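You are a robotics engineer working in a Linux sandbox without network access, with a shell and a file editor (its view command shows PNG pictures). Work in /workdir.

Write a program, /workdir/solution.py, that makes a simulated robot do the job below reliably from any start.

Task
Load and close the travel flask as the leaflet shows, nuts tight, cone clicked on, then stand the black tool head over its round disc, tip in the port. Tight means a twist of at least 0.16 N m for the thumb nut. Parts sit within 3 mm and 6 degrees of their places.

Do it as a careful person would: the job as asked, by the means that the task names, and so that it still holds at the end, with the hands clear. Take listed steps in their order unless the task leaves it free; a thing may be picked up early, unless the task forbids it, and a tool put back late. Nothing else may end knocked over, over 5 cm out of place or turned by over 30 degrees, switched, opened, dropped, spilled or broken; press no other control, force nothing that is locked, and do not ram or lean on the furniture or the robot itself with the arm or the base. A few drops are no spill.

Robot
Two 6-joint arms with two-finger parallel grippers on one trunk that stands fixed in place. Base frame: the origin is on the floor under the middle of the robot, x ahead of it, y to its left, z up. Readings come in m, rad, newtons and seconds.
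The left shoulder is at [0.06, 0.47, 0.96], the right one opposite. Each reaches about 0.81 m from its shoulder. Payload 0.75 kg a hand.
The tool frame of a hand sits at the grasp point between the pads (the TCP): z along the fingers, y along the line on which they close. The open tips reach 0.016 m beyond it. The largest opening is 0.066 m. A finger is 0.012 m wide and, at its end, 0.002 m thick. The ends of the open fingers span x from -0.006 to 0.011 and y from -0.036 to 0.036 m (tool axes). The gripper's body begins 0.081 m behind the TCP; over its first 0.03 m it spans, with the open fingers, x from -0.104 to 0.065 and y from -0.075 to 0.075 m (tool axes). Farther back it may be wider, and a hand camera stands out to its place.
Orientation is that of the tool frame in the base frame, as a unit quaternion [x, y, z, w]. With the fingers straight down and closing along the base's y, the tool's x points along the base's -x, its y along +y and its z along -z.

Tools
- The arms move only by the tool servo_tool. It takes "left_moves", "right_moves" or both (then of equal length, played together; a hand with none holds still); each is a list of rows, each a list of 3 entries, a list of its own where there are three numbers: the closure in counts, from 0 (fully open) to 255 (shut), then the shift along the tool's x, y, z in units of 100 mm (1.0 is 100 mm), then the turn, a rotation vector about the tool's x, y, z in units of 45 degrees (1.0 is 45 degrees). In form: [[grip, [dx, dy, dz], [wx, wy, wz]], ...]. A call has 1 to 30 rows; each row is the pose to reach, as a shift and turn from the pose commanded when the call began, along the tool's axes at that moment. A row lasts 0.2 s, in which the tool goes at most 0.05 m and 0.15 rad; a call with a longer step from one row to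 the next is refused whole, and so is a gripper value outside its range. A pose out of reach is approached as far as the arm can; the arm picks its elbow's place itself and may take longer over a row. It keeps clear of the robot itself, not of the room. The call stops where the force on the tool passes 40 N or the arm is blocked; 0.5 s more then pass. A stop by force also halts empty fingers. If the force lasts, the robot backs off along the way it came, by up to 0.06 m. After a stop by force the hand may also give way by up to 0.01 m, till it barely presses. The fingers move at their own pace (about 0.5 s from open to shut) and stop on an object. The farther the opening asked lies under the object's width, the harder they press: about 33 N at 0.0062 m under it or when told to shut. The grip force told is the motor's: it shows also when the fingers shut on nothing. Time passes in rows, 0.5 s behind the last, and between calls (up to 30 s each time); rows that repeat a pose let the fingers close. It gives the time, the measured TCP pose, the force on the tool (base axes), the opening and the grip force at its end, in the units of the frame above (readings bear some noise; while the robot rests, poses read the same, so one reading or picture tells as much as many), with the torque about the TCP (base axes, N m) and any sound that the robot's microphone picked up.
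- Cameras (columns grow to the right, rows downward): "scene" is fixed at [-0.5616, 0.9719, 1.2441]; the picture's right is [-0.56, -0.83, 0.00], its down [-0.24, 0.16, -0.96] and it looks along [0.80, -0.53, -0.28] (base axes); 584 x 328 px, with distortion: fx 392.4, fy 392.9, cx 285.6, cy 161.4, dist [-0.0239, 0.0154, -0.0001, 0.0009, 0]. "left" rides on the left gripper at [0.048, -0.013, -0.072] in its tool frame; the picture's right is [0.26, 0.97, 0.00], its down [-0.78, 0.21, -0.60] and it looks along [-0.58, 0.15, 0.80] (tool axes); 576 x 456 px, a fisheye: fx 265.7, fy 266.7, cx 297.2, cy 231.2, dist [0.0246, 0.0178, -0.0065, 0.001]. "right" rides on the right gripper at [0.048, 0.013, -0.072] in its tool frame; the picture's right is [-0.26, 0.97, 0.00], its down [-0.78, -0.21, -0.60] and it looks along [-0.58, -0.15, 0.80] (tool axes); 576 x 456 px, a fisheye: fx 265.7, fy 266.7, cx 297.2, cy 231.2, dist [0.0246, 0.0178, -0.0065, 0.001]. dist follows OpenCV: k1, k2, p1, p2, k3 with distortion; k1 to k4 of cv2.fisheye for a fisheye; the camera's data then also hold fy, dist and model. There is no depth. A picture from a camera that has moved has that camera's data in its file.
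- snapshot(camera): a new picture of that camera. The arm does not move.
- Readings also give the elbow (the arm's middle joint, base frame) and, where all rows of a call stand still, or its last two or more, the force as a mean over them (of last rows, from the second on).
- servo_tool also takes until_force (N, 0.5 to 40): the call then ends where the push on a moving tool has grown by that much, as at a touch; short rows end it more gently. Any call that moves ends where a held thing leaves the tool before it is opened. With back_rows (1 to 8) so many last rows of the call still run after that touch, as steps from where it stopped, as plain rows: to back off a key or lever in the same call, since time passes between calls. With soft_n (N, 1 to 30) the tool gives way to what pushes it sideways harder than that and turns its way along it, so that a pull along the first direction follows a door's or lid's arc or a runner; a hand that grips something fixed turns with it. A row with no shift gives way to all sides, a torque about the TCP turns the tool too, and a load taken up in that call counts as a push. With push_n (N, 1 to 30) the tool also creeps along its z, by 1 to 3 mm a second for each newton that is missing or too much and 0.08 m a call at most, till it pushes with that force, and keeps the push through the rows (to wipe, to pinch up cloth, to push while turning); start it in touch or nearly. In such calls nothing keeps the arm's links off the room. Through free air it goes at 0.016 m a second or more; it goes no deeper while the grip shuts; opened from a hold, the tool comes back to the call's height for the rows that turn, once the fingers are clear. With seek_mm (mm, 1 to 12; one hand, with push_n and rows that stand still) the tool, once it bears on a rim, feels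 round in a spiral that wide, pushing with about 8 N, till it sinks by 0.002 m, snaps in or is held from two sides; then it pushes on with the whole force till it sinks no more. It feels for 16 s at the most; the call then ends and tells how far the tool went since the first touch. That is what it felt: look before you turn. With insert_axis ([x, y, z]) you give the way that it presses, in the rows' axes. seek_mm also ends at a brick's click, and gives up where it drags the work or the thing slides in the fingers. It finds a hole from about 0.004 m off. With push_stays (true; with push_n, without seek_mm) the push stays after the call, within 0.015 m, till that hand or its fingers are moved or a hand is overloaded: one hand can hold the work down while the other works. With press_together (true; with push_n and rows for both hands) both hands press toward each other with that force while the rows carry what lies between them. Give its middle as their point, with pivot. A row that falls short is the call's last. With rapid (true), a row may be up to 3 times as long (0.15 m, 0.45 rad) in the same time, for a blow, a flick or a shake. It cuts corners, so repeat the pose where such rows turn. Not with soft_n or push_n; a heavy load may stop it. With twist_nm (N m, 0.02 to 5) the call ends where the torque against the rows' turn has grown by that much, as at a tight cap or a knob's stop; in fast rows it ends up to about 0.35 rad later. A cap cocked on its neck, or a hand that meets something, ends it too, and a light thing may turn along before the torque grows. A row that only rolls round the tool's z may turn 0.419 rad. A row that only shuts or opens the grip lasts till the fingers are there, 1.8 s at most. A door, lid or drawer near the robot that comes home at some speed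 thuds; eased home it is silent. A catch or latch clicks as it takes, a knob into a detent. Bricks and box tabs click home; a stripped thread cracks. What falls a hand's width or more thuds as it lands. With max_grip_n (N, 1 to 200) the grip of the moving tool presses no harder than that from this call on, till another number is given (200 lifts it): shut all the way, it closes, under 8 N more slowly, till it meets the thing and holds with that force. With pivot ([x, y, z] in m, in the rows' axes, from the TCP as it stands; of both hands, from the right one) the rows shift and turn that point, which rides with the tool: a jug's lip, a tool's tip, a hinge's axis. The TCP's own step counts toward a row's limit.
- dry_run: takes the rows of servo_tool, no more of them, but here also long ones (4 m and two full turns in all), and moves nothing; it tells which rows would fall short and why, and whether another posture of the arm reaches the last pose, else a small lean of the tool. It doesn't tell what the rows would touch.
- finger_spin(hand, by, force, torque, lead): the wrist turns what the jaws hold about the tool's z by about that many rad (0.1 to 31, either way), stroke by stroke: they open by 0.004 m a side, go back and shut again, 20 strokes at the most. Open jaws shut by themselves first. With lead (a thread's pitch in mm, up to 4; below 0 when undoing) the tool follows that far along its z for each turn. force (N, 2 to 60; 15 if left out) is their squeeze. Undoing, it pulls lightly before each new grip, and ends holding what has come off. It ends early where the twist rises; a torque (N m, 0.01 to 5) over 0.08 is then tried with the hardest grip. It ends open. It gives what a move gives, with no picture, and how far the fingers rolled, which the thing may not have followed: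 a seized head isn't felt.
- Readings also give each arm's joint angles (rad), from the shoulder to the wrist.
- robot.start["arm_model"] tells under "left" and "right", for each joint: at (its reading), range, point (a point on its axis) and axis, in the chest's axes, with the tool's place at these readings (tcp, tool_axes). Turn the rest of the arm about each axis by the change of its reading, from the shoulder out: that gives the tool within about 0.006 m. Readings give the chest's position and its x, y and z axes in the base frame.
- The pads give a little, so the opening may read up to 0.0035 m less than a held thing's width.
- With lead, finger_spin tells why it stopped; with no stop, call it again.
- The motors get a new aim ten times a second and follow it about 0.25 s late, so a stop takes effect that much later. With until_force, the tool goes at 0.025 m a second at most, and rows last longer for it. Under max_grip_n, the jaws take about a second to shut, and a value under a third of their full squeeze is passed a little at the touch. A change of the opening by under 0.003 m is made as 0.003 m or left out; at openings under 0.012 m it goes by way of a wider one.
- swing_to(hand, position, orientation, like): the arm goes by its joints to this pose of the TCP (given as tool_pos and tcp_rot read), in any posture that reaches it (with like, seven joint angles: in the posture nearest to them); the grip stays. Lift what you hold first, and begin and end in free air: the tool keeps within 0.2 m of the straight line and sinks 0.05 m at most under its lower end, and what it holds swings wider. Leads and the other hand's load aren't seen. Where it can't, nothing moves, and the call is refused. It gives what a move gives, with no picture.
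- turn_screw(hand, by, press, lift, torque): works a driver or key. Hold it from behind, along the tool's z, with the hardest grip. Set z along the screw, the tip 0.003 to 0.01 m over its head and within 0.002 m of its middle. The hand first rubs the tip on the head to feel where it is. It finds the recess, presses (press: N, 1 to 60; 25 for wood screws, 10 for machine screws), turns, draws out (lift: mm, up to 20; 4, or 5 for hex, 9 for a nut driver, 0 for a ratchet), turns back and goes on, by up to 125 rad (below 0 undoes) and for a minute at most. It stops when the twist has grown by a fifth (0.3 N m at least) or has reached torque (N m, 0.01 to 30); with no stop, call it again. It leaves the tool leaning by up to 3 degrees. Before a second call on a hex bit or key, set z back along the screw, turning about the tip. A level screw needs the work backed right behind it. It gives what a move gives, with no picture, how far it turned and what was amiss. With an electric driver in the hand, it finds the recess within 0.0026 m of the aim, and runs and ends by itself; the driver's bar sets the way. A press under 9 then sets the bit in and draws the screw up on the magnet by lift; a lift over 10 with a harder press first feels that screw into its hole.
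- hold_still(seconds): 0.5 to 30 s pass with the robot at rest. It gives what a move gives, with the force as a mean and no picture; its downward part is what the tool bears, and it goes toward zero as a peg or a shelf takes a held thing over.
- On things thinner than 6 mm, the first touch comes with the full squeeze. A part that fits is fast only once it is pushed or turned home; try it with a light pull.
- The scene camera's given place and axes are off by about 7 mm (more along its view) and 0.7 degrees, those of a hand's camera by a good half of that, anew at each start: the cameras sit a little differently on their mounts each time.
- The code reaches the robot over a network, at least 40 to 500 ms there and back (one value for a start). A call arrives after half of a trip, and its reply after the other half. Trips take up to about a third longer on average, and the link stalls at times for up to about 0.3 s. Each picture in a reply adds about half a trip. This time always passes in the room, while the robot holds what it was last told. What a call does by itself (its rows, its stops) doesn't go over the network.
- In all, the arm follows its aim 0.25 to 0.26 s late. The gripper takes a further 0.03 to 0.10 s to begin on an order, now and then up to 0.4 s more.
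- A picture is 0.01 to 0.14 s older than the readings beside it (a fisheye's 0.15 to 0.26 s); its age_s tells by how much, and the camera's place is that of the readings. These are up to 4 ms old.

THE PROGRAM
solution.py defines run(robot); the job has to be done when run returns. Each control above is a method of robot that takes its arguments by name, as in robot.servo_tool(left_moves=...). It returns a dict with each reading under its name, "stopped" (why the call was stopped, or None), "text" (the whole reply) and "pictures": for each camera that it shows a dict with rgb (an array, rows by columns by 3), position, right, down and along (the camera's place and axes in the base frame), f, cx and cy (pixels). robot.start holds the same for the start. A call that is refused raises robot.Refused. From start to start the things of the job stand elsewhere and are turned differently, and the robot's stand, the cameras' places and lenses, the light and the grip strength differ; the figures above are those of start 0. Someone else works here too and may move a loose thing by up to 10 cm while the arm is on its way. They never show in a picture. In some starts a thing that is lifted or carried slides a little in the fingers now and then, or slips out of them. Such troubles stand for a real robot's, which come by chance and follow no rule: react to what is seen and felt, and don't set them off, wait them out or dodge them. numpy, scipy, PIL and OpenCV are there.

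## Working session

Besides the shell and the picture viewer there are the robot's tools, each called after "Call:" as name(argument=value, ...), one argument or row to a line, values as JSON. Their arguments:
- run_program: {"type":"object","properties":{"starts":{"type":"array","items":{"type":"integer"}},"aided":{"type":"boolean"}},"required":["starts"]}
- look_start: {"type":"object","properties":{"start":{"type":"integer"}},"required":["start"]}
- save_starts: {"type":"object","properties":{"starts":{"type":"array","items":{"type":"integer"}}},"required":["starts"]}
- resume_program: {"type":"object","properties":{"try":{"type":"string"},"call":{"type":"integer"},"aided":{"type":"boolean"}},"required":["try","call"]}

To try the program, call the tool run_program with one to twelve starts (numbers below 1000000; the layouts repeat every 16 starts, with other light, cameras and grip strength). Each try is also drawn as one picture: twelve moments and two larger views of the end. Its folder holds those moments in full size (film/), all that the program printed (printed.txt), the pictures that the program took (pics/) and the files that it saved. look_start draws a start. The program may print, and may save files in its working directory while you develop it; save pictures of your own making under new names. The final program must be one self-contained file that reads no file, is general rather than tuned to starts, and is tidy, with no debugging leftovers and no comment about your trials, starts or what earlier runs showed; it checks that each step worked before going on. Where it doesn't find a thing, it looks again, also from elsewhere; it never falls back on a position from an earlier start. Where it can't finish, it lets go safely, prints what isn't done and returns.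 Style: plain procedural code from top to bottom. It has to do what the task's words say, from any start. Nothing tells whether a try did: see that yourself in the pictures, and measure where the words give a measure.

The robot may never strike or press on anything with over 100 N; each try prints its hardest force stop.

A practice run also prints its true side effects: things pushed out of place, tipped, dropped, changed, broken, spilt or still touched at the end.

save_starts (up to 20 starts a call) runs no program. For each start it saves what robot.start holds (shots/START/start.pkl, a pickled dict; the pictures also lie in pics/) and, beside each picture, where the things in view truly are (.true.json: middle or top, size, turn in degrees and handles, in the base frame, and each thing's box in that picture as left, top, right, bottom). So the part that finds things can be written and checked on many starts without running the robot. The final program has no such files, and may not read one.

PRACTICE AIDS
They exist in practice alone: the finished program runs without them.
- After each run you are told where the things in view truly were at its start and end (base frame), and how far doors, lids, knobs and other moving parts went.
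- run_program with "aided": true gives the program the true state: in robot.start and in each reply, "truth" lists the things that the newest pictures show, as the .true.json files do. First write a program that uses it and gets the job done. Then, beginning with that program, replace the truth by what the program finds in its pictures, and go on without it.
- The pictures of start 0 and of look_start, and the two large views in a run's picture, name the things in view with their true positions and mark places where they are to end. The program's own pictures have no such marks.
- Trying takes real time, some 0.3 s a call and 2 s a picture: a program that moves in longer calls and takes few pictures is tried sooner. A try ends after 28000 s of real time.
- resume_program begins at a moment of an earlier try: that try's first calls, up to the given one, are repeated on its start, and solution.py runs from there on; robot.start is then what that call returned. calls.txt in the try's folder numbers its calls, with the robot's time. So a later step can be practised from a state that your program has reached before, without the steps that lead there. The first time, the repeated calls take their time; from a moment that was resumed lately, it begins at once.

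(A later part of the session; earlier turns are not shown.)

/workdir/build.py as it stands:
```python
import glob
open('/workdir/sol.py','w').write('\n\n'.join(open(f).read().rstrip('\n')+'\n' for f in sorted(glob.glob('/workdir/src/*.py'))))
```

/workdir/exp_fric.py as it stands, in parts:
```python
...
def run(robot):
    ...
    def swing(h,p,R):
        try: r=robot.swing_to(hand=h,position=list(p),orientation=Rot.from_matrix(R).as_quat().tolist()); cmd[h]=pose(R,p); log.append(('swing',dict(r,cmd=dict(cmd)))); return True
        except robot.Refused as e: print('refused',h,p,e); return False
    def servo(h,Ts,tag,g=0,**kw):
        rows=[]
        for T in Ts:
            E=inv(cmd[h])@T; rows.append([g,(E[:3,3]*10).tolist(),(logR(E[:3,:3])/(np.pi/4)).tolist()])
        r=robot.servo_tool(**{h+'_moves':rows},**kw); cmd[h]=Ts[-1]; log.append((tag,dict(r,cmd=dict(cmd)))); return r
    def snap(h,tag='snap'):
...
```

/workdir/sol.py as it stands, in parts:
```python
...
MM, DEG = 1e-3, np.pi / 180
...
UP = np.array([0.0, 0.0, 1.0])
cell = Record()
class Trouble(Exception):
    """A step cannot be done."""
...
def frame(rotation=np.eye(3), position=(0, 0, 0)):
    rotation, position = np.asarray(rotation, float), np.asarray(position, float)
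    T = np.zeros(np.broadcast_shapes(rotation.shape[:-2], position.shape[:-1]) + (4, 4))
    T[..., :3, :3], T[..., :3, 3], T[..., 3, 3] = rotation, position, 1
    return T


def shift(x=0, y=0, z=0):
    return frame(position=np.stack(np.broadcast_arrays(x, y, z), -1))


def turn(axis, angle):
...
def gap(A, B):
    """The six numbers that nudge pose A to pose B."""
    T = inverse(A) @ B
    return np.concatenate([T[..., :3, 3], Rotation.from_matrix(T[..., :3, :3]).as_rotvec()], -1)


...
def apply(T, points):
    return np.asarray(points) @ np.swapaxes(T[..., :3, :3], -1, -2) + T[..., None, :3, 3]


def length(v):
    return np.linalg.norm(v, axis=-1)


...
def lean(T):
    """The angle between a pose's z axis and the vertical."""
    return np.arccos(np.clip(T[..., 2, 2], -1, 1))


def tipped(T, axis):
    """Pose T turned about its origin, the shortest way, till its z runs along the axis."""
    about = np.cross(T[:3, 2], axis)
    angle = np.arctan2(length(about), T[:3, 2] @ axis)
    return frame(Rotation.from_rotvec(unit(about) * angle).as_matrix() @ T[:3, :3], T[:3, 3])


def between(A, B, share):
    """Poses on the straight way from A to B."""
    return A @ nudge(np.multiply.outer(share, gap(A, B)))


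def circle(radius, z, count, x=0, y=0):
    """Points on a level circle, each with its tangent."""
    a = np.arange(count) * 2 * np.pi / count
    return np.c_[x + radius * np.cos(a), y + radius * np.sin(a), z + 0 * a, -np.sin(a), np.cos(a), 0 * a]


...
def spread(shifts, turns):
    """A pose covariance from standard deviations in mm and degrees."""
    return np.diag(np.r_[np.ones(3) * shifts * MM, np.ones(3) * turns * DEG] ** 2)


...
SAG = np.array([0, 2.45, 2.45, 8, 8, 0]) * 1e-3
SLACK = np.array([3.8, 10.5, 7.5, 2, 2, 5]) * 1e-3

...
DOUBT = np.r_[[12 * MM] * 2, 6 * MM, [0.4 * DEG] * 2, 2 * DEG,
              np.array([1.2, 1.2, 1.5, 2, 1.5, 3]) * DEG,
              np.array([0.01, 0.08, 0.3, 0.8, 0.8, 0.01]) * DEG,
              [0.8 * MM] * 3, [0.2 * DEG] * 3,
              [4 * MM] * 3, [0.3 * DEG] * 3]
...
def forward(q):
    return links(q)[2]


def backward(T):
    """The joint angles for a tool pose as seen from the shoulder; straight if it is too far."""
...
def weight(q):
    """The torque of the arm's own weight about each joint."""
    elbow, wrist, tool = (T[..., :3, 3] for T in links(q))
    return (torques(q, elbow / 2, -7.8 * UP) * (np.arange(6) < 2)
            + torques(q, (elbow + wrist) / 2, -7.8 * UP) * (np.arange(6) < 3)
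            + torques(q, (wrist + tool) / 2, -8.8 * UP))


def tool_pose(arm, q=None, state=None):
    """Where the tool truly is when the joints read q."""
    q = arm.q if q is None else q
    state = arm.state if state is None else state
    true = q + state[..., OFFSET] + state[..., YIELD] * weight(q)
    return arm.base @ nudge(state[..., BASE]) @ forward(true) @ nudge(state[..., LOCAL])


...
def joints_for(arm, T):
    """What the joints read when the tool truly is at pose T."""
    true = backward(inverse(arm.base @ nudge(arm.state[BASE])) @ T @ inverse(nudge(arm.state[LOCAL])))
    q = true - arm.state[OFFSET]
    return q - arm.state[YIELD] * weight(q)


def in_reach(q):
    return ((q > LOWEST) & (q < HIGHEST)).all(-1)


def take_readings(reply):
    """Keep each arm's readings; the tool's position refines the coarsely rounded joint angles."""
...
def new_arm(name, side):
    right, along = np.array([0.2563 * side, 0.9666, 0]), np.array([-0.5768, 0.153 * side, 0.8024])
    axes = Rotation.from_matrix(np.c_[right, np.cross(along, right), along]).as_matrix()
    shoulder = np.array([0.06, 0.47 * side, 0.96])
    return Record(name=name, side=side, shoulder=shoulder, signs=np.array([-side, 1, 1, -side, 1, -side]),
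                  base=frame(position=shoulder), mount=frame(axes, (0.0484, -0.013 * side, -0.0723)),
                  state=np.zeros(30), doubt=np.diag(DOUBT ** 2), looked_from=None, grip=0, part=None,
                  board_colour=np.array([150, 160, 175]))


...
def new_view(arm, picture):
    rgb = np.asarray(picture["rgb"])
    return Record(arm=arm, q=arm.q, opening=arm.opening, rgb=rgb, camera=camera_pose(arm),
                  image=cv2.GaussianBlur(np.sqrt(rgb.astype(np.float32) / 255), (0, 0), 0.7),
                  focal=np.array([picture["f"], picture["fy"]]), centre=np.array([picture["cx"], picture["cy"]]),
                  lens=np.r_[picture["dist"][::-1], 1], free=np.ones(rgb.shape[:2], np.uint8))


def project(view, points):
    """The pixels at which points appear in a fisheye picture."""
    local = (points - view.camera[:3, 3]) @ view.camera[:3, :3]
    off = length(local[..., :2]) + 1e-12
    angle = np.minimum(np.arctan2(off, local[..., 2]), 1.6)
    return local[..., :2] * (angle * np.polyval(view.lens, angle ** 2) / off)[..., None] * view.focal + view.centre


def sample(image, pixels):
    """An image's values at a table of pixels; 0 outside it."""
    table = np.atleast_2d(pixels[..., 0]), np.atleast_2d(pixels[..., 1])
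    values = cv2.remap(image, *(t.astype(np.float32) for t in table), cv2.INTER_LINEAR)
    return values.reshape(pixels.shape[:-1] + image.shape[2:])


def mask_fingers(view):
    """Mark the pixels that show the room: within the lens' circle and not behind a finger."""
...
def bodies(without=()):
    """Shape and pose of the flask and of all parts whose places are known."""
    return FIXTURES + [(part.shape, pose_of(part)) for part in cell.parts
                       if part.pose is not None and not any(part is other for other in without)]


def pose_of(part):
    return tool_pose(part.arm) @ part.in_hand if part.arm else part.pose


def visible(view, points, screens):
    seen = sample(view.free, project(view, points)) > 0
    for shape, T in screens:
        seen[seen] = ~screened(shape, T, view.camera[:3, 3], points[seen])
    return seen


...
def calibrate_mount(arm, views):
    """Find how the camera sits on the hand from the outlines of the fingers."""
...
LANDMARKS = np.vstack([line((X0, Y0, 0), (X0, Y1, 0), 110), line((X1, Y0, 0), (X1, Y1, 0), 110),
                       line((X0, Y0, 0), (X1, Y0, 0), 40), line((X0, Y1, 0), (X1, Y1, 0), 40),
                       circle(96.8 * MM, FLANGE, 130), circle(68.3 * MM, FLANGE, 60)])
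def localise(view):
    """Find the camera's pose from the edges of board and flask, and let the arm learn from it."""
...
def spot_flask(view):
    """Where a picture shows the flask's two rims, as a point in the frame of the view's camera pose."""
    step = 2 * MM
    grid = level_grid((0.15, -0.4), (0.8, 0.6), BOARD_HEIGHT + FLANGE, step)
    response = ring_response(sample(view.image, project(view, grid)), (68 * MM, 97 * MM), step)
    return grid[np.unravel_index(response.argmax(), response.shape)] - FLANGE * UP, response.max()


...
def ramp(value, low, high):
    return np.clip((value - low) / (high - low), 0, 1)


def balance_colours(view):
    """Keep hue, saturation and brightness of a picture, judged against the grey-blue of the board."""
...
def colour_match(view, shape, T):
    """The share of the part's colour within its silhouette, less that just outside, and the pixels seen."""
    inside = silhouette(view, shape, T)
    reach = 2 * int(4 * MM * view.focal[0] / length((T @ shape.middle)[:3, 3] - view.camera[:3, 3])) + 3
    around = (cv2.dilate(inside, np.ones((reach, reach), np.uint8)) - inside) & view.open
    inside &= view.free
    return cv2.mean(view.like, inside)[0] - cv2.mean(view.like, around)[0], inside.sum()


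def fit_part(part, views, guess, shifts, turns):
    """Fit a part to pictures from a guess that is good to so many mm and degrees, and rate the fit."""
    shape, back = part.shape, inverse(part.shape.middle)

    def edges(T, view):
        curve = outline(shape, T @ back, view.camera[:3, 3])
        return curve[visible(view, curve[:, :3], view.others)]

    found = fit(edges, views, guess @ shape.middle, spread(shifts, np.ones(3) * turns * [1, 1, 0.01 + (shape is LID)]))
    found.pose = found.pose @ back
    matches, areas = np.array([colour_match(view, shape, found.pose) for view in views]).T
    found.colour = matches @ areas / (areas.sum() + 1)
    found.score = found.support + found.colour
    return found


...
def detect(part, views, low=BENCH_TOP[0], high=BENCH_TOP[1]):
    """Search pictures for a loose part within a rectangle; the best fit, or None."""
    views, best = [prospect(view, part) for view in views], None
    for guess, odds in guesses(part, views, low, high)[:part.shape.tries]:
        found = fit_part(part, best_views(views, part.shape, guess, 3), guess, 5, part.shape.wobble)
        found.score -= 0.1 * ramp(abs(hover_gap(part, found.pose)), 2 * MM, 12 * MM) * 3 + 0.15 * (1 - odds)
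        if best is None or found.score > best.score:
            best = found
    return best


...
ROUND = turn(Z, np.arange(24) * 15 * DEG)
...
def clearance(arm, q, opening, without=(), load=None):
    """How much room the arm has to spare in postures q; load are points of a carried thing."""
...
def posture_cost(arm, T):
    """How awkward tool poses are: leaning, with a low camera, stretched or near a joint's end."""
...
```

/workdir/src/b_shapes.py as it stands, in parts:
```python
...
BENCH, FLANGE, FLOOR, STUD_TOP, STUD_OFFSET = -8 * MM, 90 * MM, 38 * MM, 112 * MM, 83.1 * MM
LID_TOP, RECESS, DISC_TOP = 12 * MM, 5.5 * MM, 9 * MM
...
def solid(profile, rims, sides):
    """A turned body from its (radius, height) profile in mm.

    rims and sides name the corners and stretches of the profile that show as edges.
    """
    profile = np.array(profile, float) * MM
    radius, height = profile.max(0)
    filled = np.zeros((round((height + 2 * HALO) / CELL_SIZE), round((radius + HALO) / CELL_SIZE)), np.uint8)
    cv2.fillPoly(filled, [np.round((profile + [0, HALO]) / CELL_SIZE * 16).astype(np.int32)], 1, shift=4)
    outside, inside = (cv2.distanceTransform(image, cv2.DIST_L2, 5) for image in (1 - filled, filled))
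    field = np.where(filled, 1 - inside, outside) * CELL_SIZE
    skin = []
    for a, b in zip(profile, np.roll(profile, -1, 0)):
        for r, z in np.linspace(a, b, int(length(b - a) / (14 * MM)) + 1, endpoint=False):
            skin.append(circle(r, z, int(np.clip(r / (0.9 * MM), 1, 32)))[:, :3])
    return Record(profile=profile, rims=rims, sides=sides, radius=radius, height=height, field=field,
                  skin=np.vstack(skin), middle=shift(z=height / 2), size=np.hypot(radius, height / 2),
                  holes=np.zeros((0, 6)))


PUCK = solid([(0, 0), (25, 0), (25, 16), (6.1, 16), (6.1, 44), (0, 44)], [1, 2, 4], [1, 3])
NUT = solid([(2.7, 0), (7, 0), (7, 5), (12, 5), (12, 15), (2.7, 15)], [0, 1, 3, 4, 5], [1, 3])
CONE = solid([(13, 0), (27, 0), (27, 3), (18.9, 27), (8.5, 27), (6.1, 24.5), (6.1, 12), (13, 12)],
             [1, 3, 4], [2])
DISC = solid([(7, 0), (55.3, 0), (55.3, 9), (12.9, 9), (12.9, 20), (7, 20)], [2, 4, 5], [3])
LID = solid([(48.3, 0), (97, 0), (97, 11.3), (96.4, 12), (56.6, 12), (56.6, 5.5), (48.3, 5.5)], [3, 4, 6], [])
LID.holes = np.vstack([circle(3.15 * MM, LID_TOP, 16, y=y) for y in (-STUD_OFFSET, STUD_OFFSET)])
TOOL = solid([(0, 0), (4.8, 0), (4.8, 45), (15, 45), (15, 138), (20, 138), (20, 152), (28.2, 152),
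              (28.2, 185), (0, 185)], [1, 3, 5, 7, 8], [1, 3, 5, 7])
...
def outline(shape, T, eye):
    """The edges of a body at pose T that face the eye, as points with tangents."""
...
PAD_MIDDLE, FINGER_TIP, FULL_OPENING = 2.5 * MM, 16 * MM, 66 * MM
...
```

```bash
cd /workdir && export OMP_NUM_THREADS=1 && cat > src/g_motion.py <<'E'
# ---------------------------------------------------------------- moving

FAST, SLOW, CREEP = 28 * MM, 9 * MM, 2 * MM
SHOULDER = np.eye(6)[1]


def order(name, **arguments):
    reply = getattr(cell.robot, name)(**arguments)
    take_readings(reply)
    return reply


def play(arm, aims, **options):
    """Command a row of joint aims. Gives the reason if the robot stopped on the way, else None."""
    for first in range(0, len(aims), 22):
        steps = gap(forward(arm.aim), forward(aims[first:first + 22])) / np.repeat([0.1, 45 * DEG], 3)
        rows = [[arm.grip, step[:3].tolist(), step[3:].tolist()] for step in steps]
        stopped = order("servo_tool", **{arm.name + "_moves": rows}, **options)["stopped"]
        arm.aim = aims[first:first + 22][-1]
        if stopped:
            arm.aim = arm.q - SAG * weight(arm.q)
            return stopped
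    return None


def densely(vias, count=24):
    vias = np.array(vias)
    return np.vstack([np.linspace(a, b, count, endpoint=False) for a, b in zip(vias, vias[1:])] + [vias[-1]])


def move(arm, vias, pace=FAST, rest=3, **options):
    """Go through joint readings, so far a row. Each joint is led by as much as friction holds it back."""
    path = densely([arm.q, *vias])
    steps = gap(forward(path[:-1]), forward(path[1:]))
    effort = np.r_[0, np.cumsum(np.maximum(length(steps[:, :3]) / pace, length(steps[:, 3:]) / min(0.105, 9 * pace)))]
    share = np.linspace(0, 1, int(1.2 * effort[-1]) + 3)[1:]
    share = share - 0.4 * np.sin(2 * np.pi * share) / (2 * np.pi) * 0.5
    lead = np.clip(arm.aim - arm.q + SAG * weight(arm.q), -STICK, STICK)
    arm.aim = arm.q - SAG * weight(arm.q) + lead
    expected, aims = arm.q, []
    for q in np.stack([np.interp(share * effort[-1], effort, column) for column in path.T], 1):
        moves = abs(q - expected) > 0.6e-3
        lead = np.where(moves, SLACK * np.sign(q - expected), lead)
        expected = np.where(moves, q, expected)
        aims.append(expected - SAG * weight(q) + lead)
    return play(arm, np.array(aims + aims[-1:] * rest), **options)


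def glide(arm, *poses, pace=SLOW, **options):
    """Move the tool along straight lines through poses."""
    poses = [tool_pose(arm), *poses]
    way = np.vstack([between(A, B, np.arange(1, 6) / 5) for A, B in zip(poses, poses[1:])])
    return move(arm, joints_for(arm, way), pace, **options)


def steer(arm, T, tolerance, point=np.eye(4), tries=6):
    """Correct the tool's pose till a point of the hand is where it would be at pose T."""
    for attempt in range(tries + 1):
        goal = joints_for(arm, T)
        wrist_off = abs(goal - arm.q)[3:] > [0.012, 0.012, 0.008]
        goal[3:] = np.where(wrist_off, goal[3:], arm.q[3:])
        for _ in range(2):
            near = tool_pose(arm, goal + np.r_[np.zeros((1, 6)), 1e-5 * np.eye(6)[:3]]) @ point
            goal[:3] += np.linalg.solve((near[1:, :3, 3] - near[0, :3, 3]).T / 1e-5, (T @ point - near[0])[:3, 3])
        miss = (tool_pose(arm) @ point - T @ point)[:3, 3]
        if attempt == tries or (length(miss * [1, 1, 0.5]) < tolerance and not wrist_off.any()):
            return length(miss[:2])
        move(arm, [goal], SLOW)


def set_opening(arm, opening):
    grip = int(np.clip(255 * (1 - opening / FULL_OPENING), 0, 255))
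    if grip != arm.grip:
        arm.grip = grip
        play(arm, np.array([arm.aim] * 3))


def route(arm, goal):
    """The lowest free way to a posture: up at the shoulder, across, and down again."""
    part = arm.part
    load = apply(part.in_hand, part.shape.skin) if part else None
    best = None
    lifts = [(a, b) for a in np.arange(7) * 0.07 for b in np.arange(7) * 0.07]
    for first, second in sorted(lifts, key=lambda lift: sum(lift) + 0.3 * max(lift)):
        vias = [arm.q - first * SHOULDER, goal - second * SHOULDER, goal]
        path = np.vstack([densely([arm.q, vias[0]], 3), densely(vias[:2], 22), densely(vias[1:], 3)])
        spare = clearance(arm, path, arm.opening, [part], load)
        tips = tool_pose(arm, path)[:, :3, 3]
        from_ends = length(tips - tips[0]), length(tips - tips[-1])
        wanted = np.minimum(np.minimum(spare[0] + 0.3 * from_ends[0], spare[-1] + 0.3 * from_ends[1]), 14 * MM)
        lack = max((wanted - spare).max(), (min(tips[0, 2], tips[-1, 2], 70 * MM) - tips[:, 2]).max())
        if best is None or lack < best[0]:
            best = lack, vias
        if lack < 2 * MM:
            break
    return best[1]


def park(arm):
    if not arm.parked:
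        move(arm, route(arm, PARKED))
        arm.parked = True


def travel(arm, T):
    """Take a hand to a pose through free air, with the other one out of the way."""
    for other in cell.arms:
        if other is not arm:
            park(other)
    arm.parked = False
    return move(arm, route(arm, joints_for(arm, T)))


PARKED = np.array([0, -0.3, 1.55, 0, 1.75, 0])


def swing(arm, q):
    """Go to a posture by the robot's own way, which also tells what it is commanded."""
    T = frame(position=arm.shoulder) @ forward(q)
    order("swing_to", hand=arm.name, position=T[:3, 3].tolist(),
          orientation=Rotation.from_matrix(T[:3, :3]).as_quat().tolist())
    arm.aim = q
E
cat > src/h_looking.py <<'E'
# ---------------------------------------------------------------- looking

def snap(arm):
    order("hold_still", seconds=0.5)
    return new_view(arm, cell.robot.snapshot(camera=arm.name)["pictures"][arm.name])


def look(arm):
    view = snap(arm)
    localise(view)
    balance_colours(view)
    return view


def viewpoint(arm, point, away, unlike=()):
    """A hand pose that shows a point from so far beyond the finger tips, and its cost."""
    poses = (shift(*point) @ ROUND[:, None] @ turn(Y, np.pi + np.arange(-50, 51, 10) * DEG)
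             @ shift(0, 0, -away - FINGER_TIP)).reshape(-1, 4, 4)
    cost, q = posture_cost(arm, poses)
    fine = np.isfinite(cost)
    if fine.any():
        cost[fine] += np.where(clearance(arm, q[fine], FULL_OPENING) > 14 * MM, 0, np.inf)
    cost += np.where(poses[:, 2, 3] > 75 * MM, 0.1 * length(q - arm.q), np.inf)
    eyes = (poses @ arm.mount)[:, :3, 3]
    for view in unlike:
        cost += 2 * ramp(length(eyes - view.camera[:3, 3]), 90 * MM, 0)
    return poses[cost.argmin()], cost.min()


def look_at(point, away, unlike=(), arms=None):
    """Look at a point with whichever free hand sees it best."""
    options = [(*viewpoint(arm, point, away, unlike), arm) for arm in arms or cell.arms if not arm.part]
    T, cost, arm = min(options, key=lambda option: option[1] + 0.3 * option[2].parked)
    if not np.isfinite(cost):
        return None
    travel(arm, T)
    set_opening(arm, FULL_OPENING)
    return look(arm)


def find_flask():
    """Find the flask roughly with the left hand's camera and set the frame of the work there."""
    arm = cell.arms[0]
    view = new_view(arm, cell.robot.start["pictures"][arm.name])
    for x, y in ((0.3, 0.15), (0.34, 0.3), (0.32, 0), (0.42, 0.15), (0, 0)):
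        point, strength = spot_flask(view)
        if strength > 0.24:
            for each in cell.arms:
                each.base = frame(position=each.shoulder - point)
            return
        if x:
            swing(arm, backward(shift(*([x, y, 1.07] - arm.shoulder)) @ turn(Y, 172 * DEG)))
            view = snap(arm)
    raise Trouble("the flask was not found")


def calibrate(arm, target):
    """Learn how a hand's camera sits, against the light board, and where the arm stands."""
    views = []
    for attempt in range(4):
        travel(arm, viewpoint(arm, target + [0, 0.03 * attempt * arm.side, 0], 0.15, views)[0])
        for opening in (30 * MM, FULL_OPENING):
            set_opening(arm, opening)
            views.append(snap(arm))
        if calibrate_mount(arm, views) and localise(views[-1]):
            balance_colours(views[-1])
            return views[-1]
        arm.state, arm.doubt = np.zeros(30), np.diag(DOUBT ** 2)
    raise Trouble(f"the {arm.name} hand's camera does not find the board")


def believable(found):
    return found is not None and found.support > 0.45 and found.colour > 0.15 and found.score > 0.85


def settle_pose(part, views, found):
    """Where a fit has a part nearly upright on the level, fit it again as standing there."""
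    T = found.pose
    levels = [z for z in (0, BENCH) if abs(T[2, 3] - z) < 3.9 * MM]
    if lean(T) > (9 if part.shape is NUT else 6) * DEG or not levels:
        return found
    level = fit_part(part, views, shift(z=levels[0] - T[2, 3]) @ tipped(T, UP), (1, 1, 0.3), (0.1, 0.1, 0.3))
    return level if level.score > found.score - 0.08 else found


def turn_lid(views, T):
    """The lid's pose T turned so that its holes lie on dark spots; None if the pictures show no hole."""
    angles = np.arange(0, 180, 0.25) * DEG
    spots = np.vstack([circle(r * MM, LID_TOP, 8, y=y)[:, :3] for y in (-STUD_OFFSET, STUD_OFFSET) for r in (1.8, 5)])
    points, darkness = apply(T @ turn(Z, angles), spots), 0
    for view in views:
        pixels = project(view, points)
        shade = sample(view.image, pixels).mean(-1).reshape(-1, 2, 2, 8)
        seen = visible(view, points.reshape(-1, 3), view.others).reshape(-1, 2, 16).all(-1)
        darkness = darkness + (seen * np.maximum(shade[:, :, 1].min(-1) - shade[:, :, 0].mean(-1), 0)).sum(1)
    return T @ turn(Z, (angles[darkness.argmax()] + np.pi / 2) % np.pi - np.pi / 2) if darkness.max() > 0.06 else None


def survey():
    """Look over the board with both hands and find all parts."""
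    views = []
    for arm, targets in zip(cell.arms, (((0, 0.22), (0, -0.03)), ((0, -0.2), (0, -0.33), (0.14, -0.2)))):
        views.append(calibrate(arm, np.r_[targets[0], 0]))
        for target in targets[1:]:
            views.append(look_at(np.r_[target, 0], 0.15, arms=[arm]))
    views = [view for view in views if view and view.localised]
    for part in cell.parts:
        found = detect(part, views)
        if believable(found):
            part.pose = found.pose
    return views
E
cat > src/j_job.py <<'E'
# ---------------------------------------------------------------- the job

def set_up(robot):
    cell.robot = robot
    cell.arms = [new_arm("left", 1), new_arm("right", -1)]
    cell.parts = [Record(name=name, shape=shape, colour=colour, pose=None, arm=None, rise=30 * MM) for name, shape, colour in (
        ("lid", LID, "white"), ("disc", DISC, "white"), ("teal puck", PUCK, "teal"), ("purple puck", PUCK, "purple"),
        ("orange puck", PUCK, "orange"), ("tool head", TOOL, "black"), ("cone", CONE, "black"),
        ("first nut", NUT, "brass"), ("second nut", NUT, "brass"))]
    take_readings(robot.start)
    for arm in cell.arms:
        arm.aim = arm.q - SAG * weight(arm.q)
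E
python3 - <<'E'
s=open('src/c_arm.py').read()
s=s.replace("SLACK = np.array([3.8, 10.5, 7.5, 2, 2, 5]) * 1e-3","SLACK = np.array([4, 10.5, 7.5, 2.5, 2.5, 5]) * 1e-3\nSTICK = np.array([6, 14, 11, 7, 7, 9]) * 1e-3")
s=s.replace("looked_from=None, grip=0,","looked_from=None, parked=False, grip=0,")
open('src/c_arm.py','w').write(s)
s=open('src/e_parts.py').read()
s=s.replace('''    inside &= view.free
    return cv2.mean(view.like, inside)[0] - cv2.mean(view.like, around)[0], inside.sum()
''','''    if shape.bare:
        bare = np.zeros_like(inside)
        cv2.fillPoly(bare, [np.round(project(view, apply(T, circle(*shape.bare, 24)[:, :3]))).astype(np.int32)], 1)
        inside, around = inside & (1 - bare), around | bare & view.open
    inside &= view.free
    return cv2.mean(view.like, inside)[0] - cv2.mean(view.like, around)[0], inside.sum()
''')
s=s.replace("spread(shifts, np.ones(3) * turns * [1, 1, 0.01 + (shape is LID)]))","spread(shifts, turns))")
s=s.replace("guess, 5, part.shape.wobble)","guess, 5, (part.shape.wobble,) * 2 + (0.1,))")
open('src/e_parts.py','w').write(s)
s=open('src/b_shapes.py').read()
s=s.replace("holes=np.zeros((0, 6)))","holes=np.zeros((0, 6)), bare=None)")
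s=s.replace("TOOL = solid(","# Circles within which a part does not show its colour.\nCONE.bare, LID.bare = (18.9 * MM, 27 * MM), (48.3 * MM, RECESS)\nTOOL = solid(")
open('src/b_shapes.py','w').write(s)
E
cat > dev.py <<'E'
"""dev wrapper: logging, overlays, checkpoints"""
import sys,os,pickle,time,importlib,traceback,copy
sys.path.insert(0,'/workdir')
import numpy as np, cv2
cv2.setNumThreads(1)
import sol
from sol import *
np.set_printoptions(precision=1,suppress=True,linewidth=200)
NAMES={'teal mini puck':'teal puck','purple mini puck':'purple puck','orange mini puck':'orange puck','small ring lid':'lid','small round disc':'disc','port cone':'cone','thumb nut':'nut','tool head':'tool head'}
D=Record(n=0,truth={},views=[],t0=time.time(),F=None,clock=0,last=None)
def log(*a):
    with open('log.txt','a') as f: print(f'[{D.n} {D.clock:.0f}s]',*a,file=f)
class Wrap:
    def __init__(s,r): s.r=r; s.start=r.start; s.Refused=r.Refused; s.note(r.start)
    def note(s,r):
        if r.get('truth'):
            for k in {t['name'] for t in r['truth']}: D.truth[k]=[t for t in r['truth'] if t['name']==k]
            if 'travel flask' in D.truth and D.F is None: D.F=np.r_[D.truth['travel flask'][0]['centre'][:2],.808]
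        D.clock=r.get('clock',D.clock)
    def __getattr__(s,k):
        f=getattr(s.r,k)
        def g(**a):
            D.n+=1; r=f(**a); s.note(r); D.last=r
            extra=[l for l in r['text'].split('\n') if not l.startswith(('clock','left_','right_','chest','head pan'))]
            if k!='snapshot' and (r['stopped'] or extra): log('  !',k,r['stopped'],'|',' '.join(extra)[:400])
            return r
        return g
def truth_of(part):
    c=(pose_of(part)@part.shape.middle)[:3,3]; o=[t for k,ts in D.truth.items() if k in NAMES and part.name.endswith(NAMES[k]) for t in ts]
    if not o or D.F is None: return ''
    t=min(o,key=lambda t:length(t['centre']-D.F-c)); return f"true-est {(t['centre']-D.F-c)*1e3} tilt {t['tilt']} yaw {t['yaw']}"
def describe(T): return f'{T[:3,3]*1e3} lean {lean(T)/DEG:.1f} az {np.arctan2(T[1,2],T[0,2])/DEG:.0f}'
def draw(view,curves,s=1.0,cols=((0,255,0),(0,0,255),(255,0,255),(0,255,255))):
    im=cv2.resize(np.ascontiguousarray(view.rgb[...,::-1]),None,fx=s,fy=s,interpolation=cv2.INTER_CUBIC)
    cs,_=cv2.findContours(view.free,cv2.RETR_LIST,cv2.CHAIN_APPROX_NONE); cv2.drawContours(im,[(c*s).astype(int) for c in cs],-1,(255,0,0),1)
    for k,c in enumerate(curves):
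        for u in project(view,c[:,:3]):
            if abs(u).max()<2000: cv2.circle(im,(int(((u[0]+.5)*s-.5)*16),int(((u[1]+.5)*s-.5)*16)),11,cols[min(k,len(cols)-1)],-1,cv2.LINE_AA,4)
    return im
def overlay(view,s=1.0):
    B=bodies(); cs=[LANDMARKS[visible(view,LANDMARKS[:,:3],B)]]; c=[np.zeros((0,6))]
    for sh,T in B[3:]:
        o=outline(sh,T,view.camera[:3,3]); c.append(o[visible(view,o[:,:3],[b for b in B if b[1] is not T])])
    return draw(view,cs+[np.vstack(c)],s)
def slim(v): return Record(**{k:x for k,x in vars(v).items() if k not in('image','hsv','glare','like','open','others','free','arm')},hand=v.arm.name)
def state():
    return copy.deepcopy({k:v for k,v in vars(cell).items() if k!='robot'} ,{id(s):s for s in SHAPES.values()})
SHAPES=dict(PUCK=PUCK,NUT=NUT,CONE=CONE,DISC=DISC,LID=LID,TOOL=TOOL)
class P(pickle.Pickler):
    def persistent_id(s,o):
        for k,x in SHAPES.items():
            if o is x: return k
class U(pickle.Unpickler):
    def persistent_load(s,k): return SHAPES[k]
def dump(o,f): P(open(f,'wb')).dump(o)
def load(f): return U(open(f,'rb')).load()
def checkpoint(tag=''):
    os.makedirs('ck',exist_ok=True); dump(dict(cell=state(),n=D.n,F=D.F),f'ck/{D.n}.pkl'); log('== checkpoint',D.n,tag)
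def restore(f):
    d=load(f); vars(cell).update(d['cell']); D.n=d['n']; D.F=d['F']
def revive(f):
    """load a saved look: restores the cell as it was and gives the view"""
    d=load(f); vars(cell).update(d['cell']); v=d['view']; v.arm=[a for a in cell.arms if a.name==v.hand][0]; v.truth=d['truth']; v.F=d['F']
    v.image=cv2.GaussianBlur(np.sqrt(v.rgb.astype(np.float32)/255),(0,0),0.7); v.free=np.ones(v.rgb.shape[:2],np.uint8); mask_fingers(v); balance_colours(v); return v
def hook():
    if hasattr(sol,'_hooked'): return
    sol._hooked=True; bc=sol.balance_colours
    def balance(view):
        bc(view); view.n=D.n
        if cell.__dict__.get('robot') is not None:
            os.makedirs('lk',exist_ok=True); dump(dict(cell=state(),view=slim(view),truth=D.truth,F=D.F),f'lk/{D.n:04d}.pkl')
            if not view.localised or view.support<.55: log('  look: weak localisation',round(view.support,2))
    sol.balance_colours=balance
def run(robot):
    import exp; importlib.reload(exp); hook(); D.n=0; D.truth={}; D.F=None; w=Wrap(robot); cell.robot=w; t=time.process_time()
    try: exp.run(w)
    except Exception: log(traceback.format_exc()); print(traceback.format_exc()[-600:])
    print('calls',D.n,'clock',D.clock,'cpu',round(time.process_time()-t))
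E
cat > solution.py <<'E'
import sys; sys.path.insert(0,'/workdir')
from dev import run
E
cat > exp.py <<'E'
from dev import *
def run(robot):
    set_up(robot); find_flask(); views=survey()
    for p in cell.parts: log(p.name,*( (describe(p.pose),truth_of(p)) if p.pose is not None else ('MISSING',)))
    cv2.imwrite('survey.jpg',np.vstack([np.hstack([overlay(v) for v in (views*2)[k:k+3]]) for k in(0,3)]))
    checkpoint()
    arm=cell.arms[0]; rng=np.random.default_rng(0)
    for k in range(12):
        T=shift(*rng.uniform([-.05,-.05,.15],[.03,.05,.17]))@turn(Z,rng.uniform(-1.5,.5))@turn(Y,np.pi+rng.uniform(-.4,0))
        if not in_reach(joints_for(arm,T)): continue
        travel(arm,T); o=[]
        for j in range(7):
            o.append((tool_pose(arm)-T)[:3,3]*1e3); steer(arm,T,0,tries=1)
        log(' '.join(map(str,o)))
E
python3 build.py; python3 -c "
import sol,numpy as np
print(sol.forward(sol.PARKED)[:3,3]+[.06,.47,.96])"
```

```text
[0.34111128 0.47       1.16109438]
```

Call:
run_program(
  starts=[0,1],
  aided=true,
)

```text
start 0: the program ran to its end; ended at 234 s after 125 calls; force stops 0; side effects: none; picture: runs/007_start0/film.png
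truly, at the start (base frame, m): orange mini puck middle [0.44, -0.128, 0.83], turned -180.0 degrees; purple mini puck middle [0.51, -0.209, 0.828], turned 44.0 degrees; teal mini puck middle [0.337, -0.16, 0.83], turned -90.0 degrees; small ring lid middle [0.415, 0.405, 0.814], turned -90.0 degrees; small round disc middle [0.46, -0.005, 0.818], turned -90.0 degrees; tool head middle [0.605, -0.004, 0.825], turned 147.0 degrees; thumb nut middle [0.292, -0.094, 0.812], turned 88.0 degrees; thumb nut middle [0.498, -0.115, 0.815], turned -50.0 degrees; port cone middle [0.347, 0.025, 0.821], turned -90.0 degrees; travel flask middle [0.415, 0.18, 0.864], turned -90.0 degrees; flask board middle [0.415, 0.155, 0.808], turned -90.0 degrees; yellow cable tag middle [0.381, -0.548, 0.825], turned to 0.0 degrees (shut -70.0, open 70.0); small spot lamp middle [0.598, -0.515, 0.943], turned -90.0 degrees
truly, at the end (base frame, m): orange mini puck middle [0.44, -0.128, 0.83], turned -180.0 degrees; purple mini puck middle [0.51, -0.209, 0.828], turned 44.0 degrees; teal mini puck middle [0.337, -0.16, 0.83], turned -90.0 degrees; small ring lid middle [0.415, 0.405, 0.814], turned -90.0 degrees; small round disc middle [0.46, -0.005, 0.818], turned -90.0 degrees; tool head middle [0.605, -0.004, 0.825], turned 147.0 degrees; thumb nut middle [0.292, -0.094, 0.812], turned 88.0 degrees; thumb nut middle [0.498, -0.115, 0.815], turned -50.0 degrees; port cone middle [0.347, 0.025, 0.821], turned -90.0 degrees; travel flask middle [0.415, 0.18, 0.864], turned -90.0 degrees; flask board middle [0.415, 0.155, 0.808], turned -90.0 degrees; right shutter lamp middle [0.549, -0.376, 0.885], turned -90.0 degrees; small spot lamp middle [0.598, -0.515, 0.943], turned -90.0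 degrees; yellow cable tag middle [0.381, -0.548, 0.825], turned to 0.0 degrees (shut -70.0, open 70.0); red sample pin middle [0.61, 0.419, 0.831], turned -90.0 degrees; right shutter button middle [0.738, 0.19, 0.863], slid to -0.0 (shut 0.0, open 0.003)
truly, parts that move: yellow cable tag turns from -70 (shut) to 70 (open) degrees: 0 at the start, 0 to 0 on the way, 0 at the end; right shutter button slides from 0 (shut) to 3 (open) mm: -0 at the start, -0 to -0 on the way, -0 at the end; scan button slides from 0 (shut) to 3 (open) mm: -0 at the start, -0 to -0 on the way, -0 at the end; left mirror knob turns from -150 (shut) to 150 (open) degrees: 0 at the start, 0 to 0 on the way, 0 at the end; goniometer turntable turns from -16 (shut) to 16 (open) degrees: 0 at the start, 0 to 0 on the way, 0 at the end; left shutter button slides from 0 (shut) to 3 (open) mm: -0 at the start, -0 to -0 on the way, -0 at the end
calls 125 clock 233.8 cpu 11

start 1: the program ran to its end; ended at 215 s after 117 calls; force stops 0; side effects: none; picture: runs/007_start1/film.png
truly, at the start (base frame, m): orange mini puck middle [0.411, -0.291, 0.83], turned 126.0 degrees; purple mini puck middle [0.299, -0.312, 0.827], turned -100.0 degrees; teal mini puck middle [0.298, -0.202, 0.829], turned 102.0 degrees; small ring lid middle [0.415, 0.305, 0.814], turned -90.0 degrees; small round disc middle [0.46, -0.105, 0.818], turned -90.0 degrees; tool head middle [0.605, -0.104, 0.825], turned 147.0 degrees; thumb nut middle [0.31, -0.133, 0.815], turned 150.0 degrees; thumb nut middle [0.4, -0.214, 0.815], turned 115.0 degrees; port cone middle [0.347, -0.075, 0.821], turned -90.0 degrees; travel flask middle [0.415, 0.08, 0.864], turned -90.0 degrees;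 flask board middle [0.415, 0.055, 0.808], turned -90.0 degrees; x-ray lamp middle [0.564, -0.4, 0.885], turned -90.0 degrees; left shutter lamp middle [0.602, -0.323, 0.885], turned -90.0 degrees; right shutter lamp middle [0.549, -0.476, 0.885], turned -90.0 degrees; left mirror knob middle [0.69, -0.337, 1.039], turned to 0.0 degrees (shut -150.0, open 150.0)
truly, at the end (base frame, m): orange mini puck middle [0.411, -0.291, 0.83], turned 126.0 degrees; purple mini puck middle [0.299, -0.312, 0.827], turned -100.0 degrees; teal mini puck middle [0.298, -0.202, 0.829], turned 102.0 degrees; small ring lid middle [0.415, 0.305, 0.814], turned -90.0 degrees; small round disc middle [0.46, -0.105, 0.818], turned -90.0 degrees; tool head middle [0.605, -0.104, 0.825], turned 147.0 degrees; thumb nut middle [0.31, -0.133, 0.815], turned 150.0 degrees; thumb nut middle [0.4, -0.214, 0.815], turned 115.0 degrees; port cone middle [0.347, -0.075, 0.821], turned -90.0 degrees; travel flask middle [0.415, 0.08, 0.864], turned -90.0 degrees; flask board middle [0.415, 0.055, 0.808], turned -90.0 degrees; right shutter lamp middle [0.549, -0.476, 0.885], turned -90.0 degrees; x-ray lamp middle [0.564, -0.4, 0.885], turned -90.0 degrees; small spot lamp middle [0.598, -0.615, 0.943], turned -90.0 degrees; cream cable tag middle [0.368, -0.654, 0.834], turned to -0.0 degrees (shut -70.0, open 70.0); yellow cable tag middle [0.381, -0.648, 0.825], turned to 0.0 degrees (shut -70.0, open 70.0)
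truly, parts that move: left mirror knob turns from -150 (shut) to 150 (open) degrees: 0 at the start, 0 to 0 on the way, 0 at the end; cream cable tag turns from -70 (shut) to 70 (open) degrees: -0 at the start, -0 to -0 on the way, -0 at the end; yellow cable tag turns from -70 (shut) to 70 (open) degrees: 0 at the start, 0 to 0 on the way, 0 at the end; x-ray off button slides from 0 (shut) to 3 (open) mm: -0 at the start, -0 to -0 on the way, -0 at the end; x-ray start button slides from 0 (shut) to 3 (open) mm: -0 at the start, -0 to -0 on the way, -0 at the end; right shutter button slides from 0 (shut) to 3 (open) mm: -0 at the start, -0 to -0 on the way, -0 at the end; right mirror knob turns from -150 (shut) to 150 (open) degrees: 40 at the start, 40 to 40 on the way, 40 at the end; scan button slides from 0 (shut) to 3 (open) mm: -0 at the start, -0 to -0 on the way, -0 at the end
calls 117 clock 214.5 cpu 10
```

```bash
cd /workdir; wc -l src/*.py dev.py exp.py; ls runs
```

```text
  111 src/a_geometry.py
  146 src/b_shapes.py
  113 src/c_arm.py
  215 src/d_vision.py
  144 src/e_parts.py
  124 src/f_plan.py
  122 src/g_motion.py
  111 src/h_looking.py
   12 src/j_job.py
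   78 dev.py
   14 exp.py
 1190 total
002_start2
004_start3
005_start12
005_start9
006_start3
007_start0
007_start1
```

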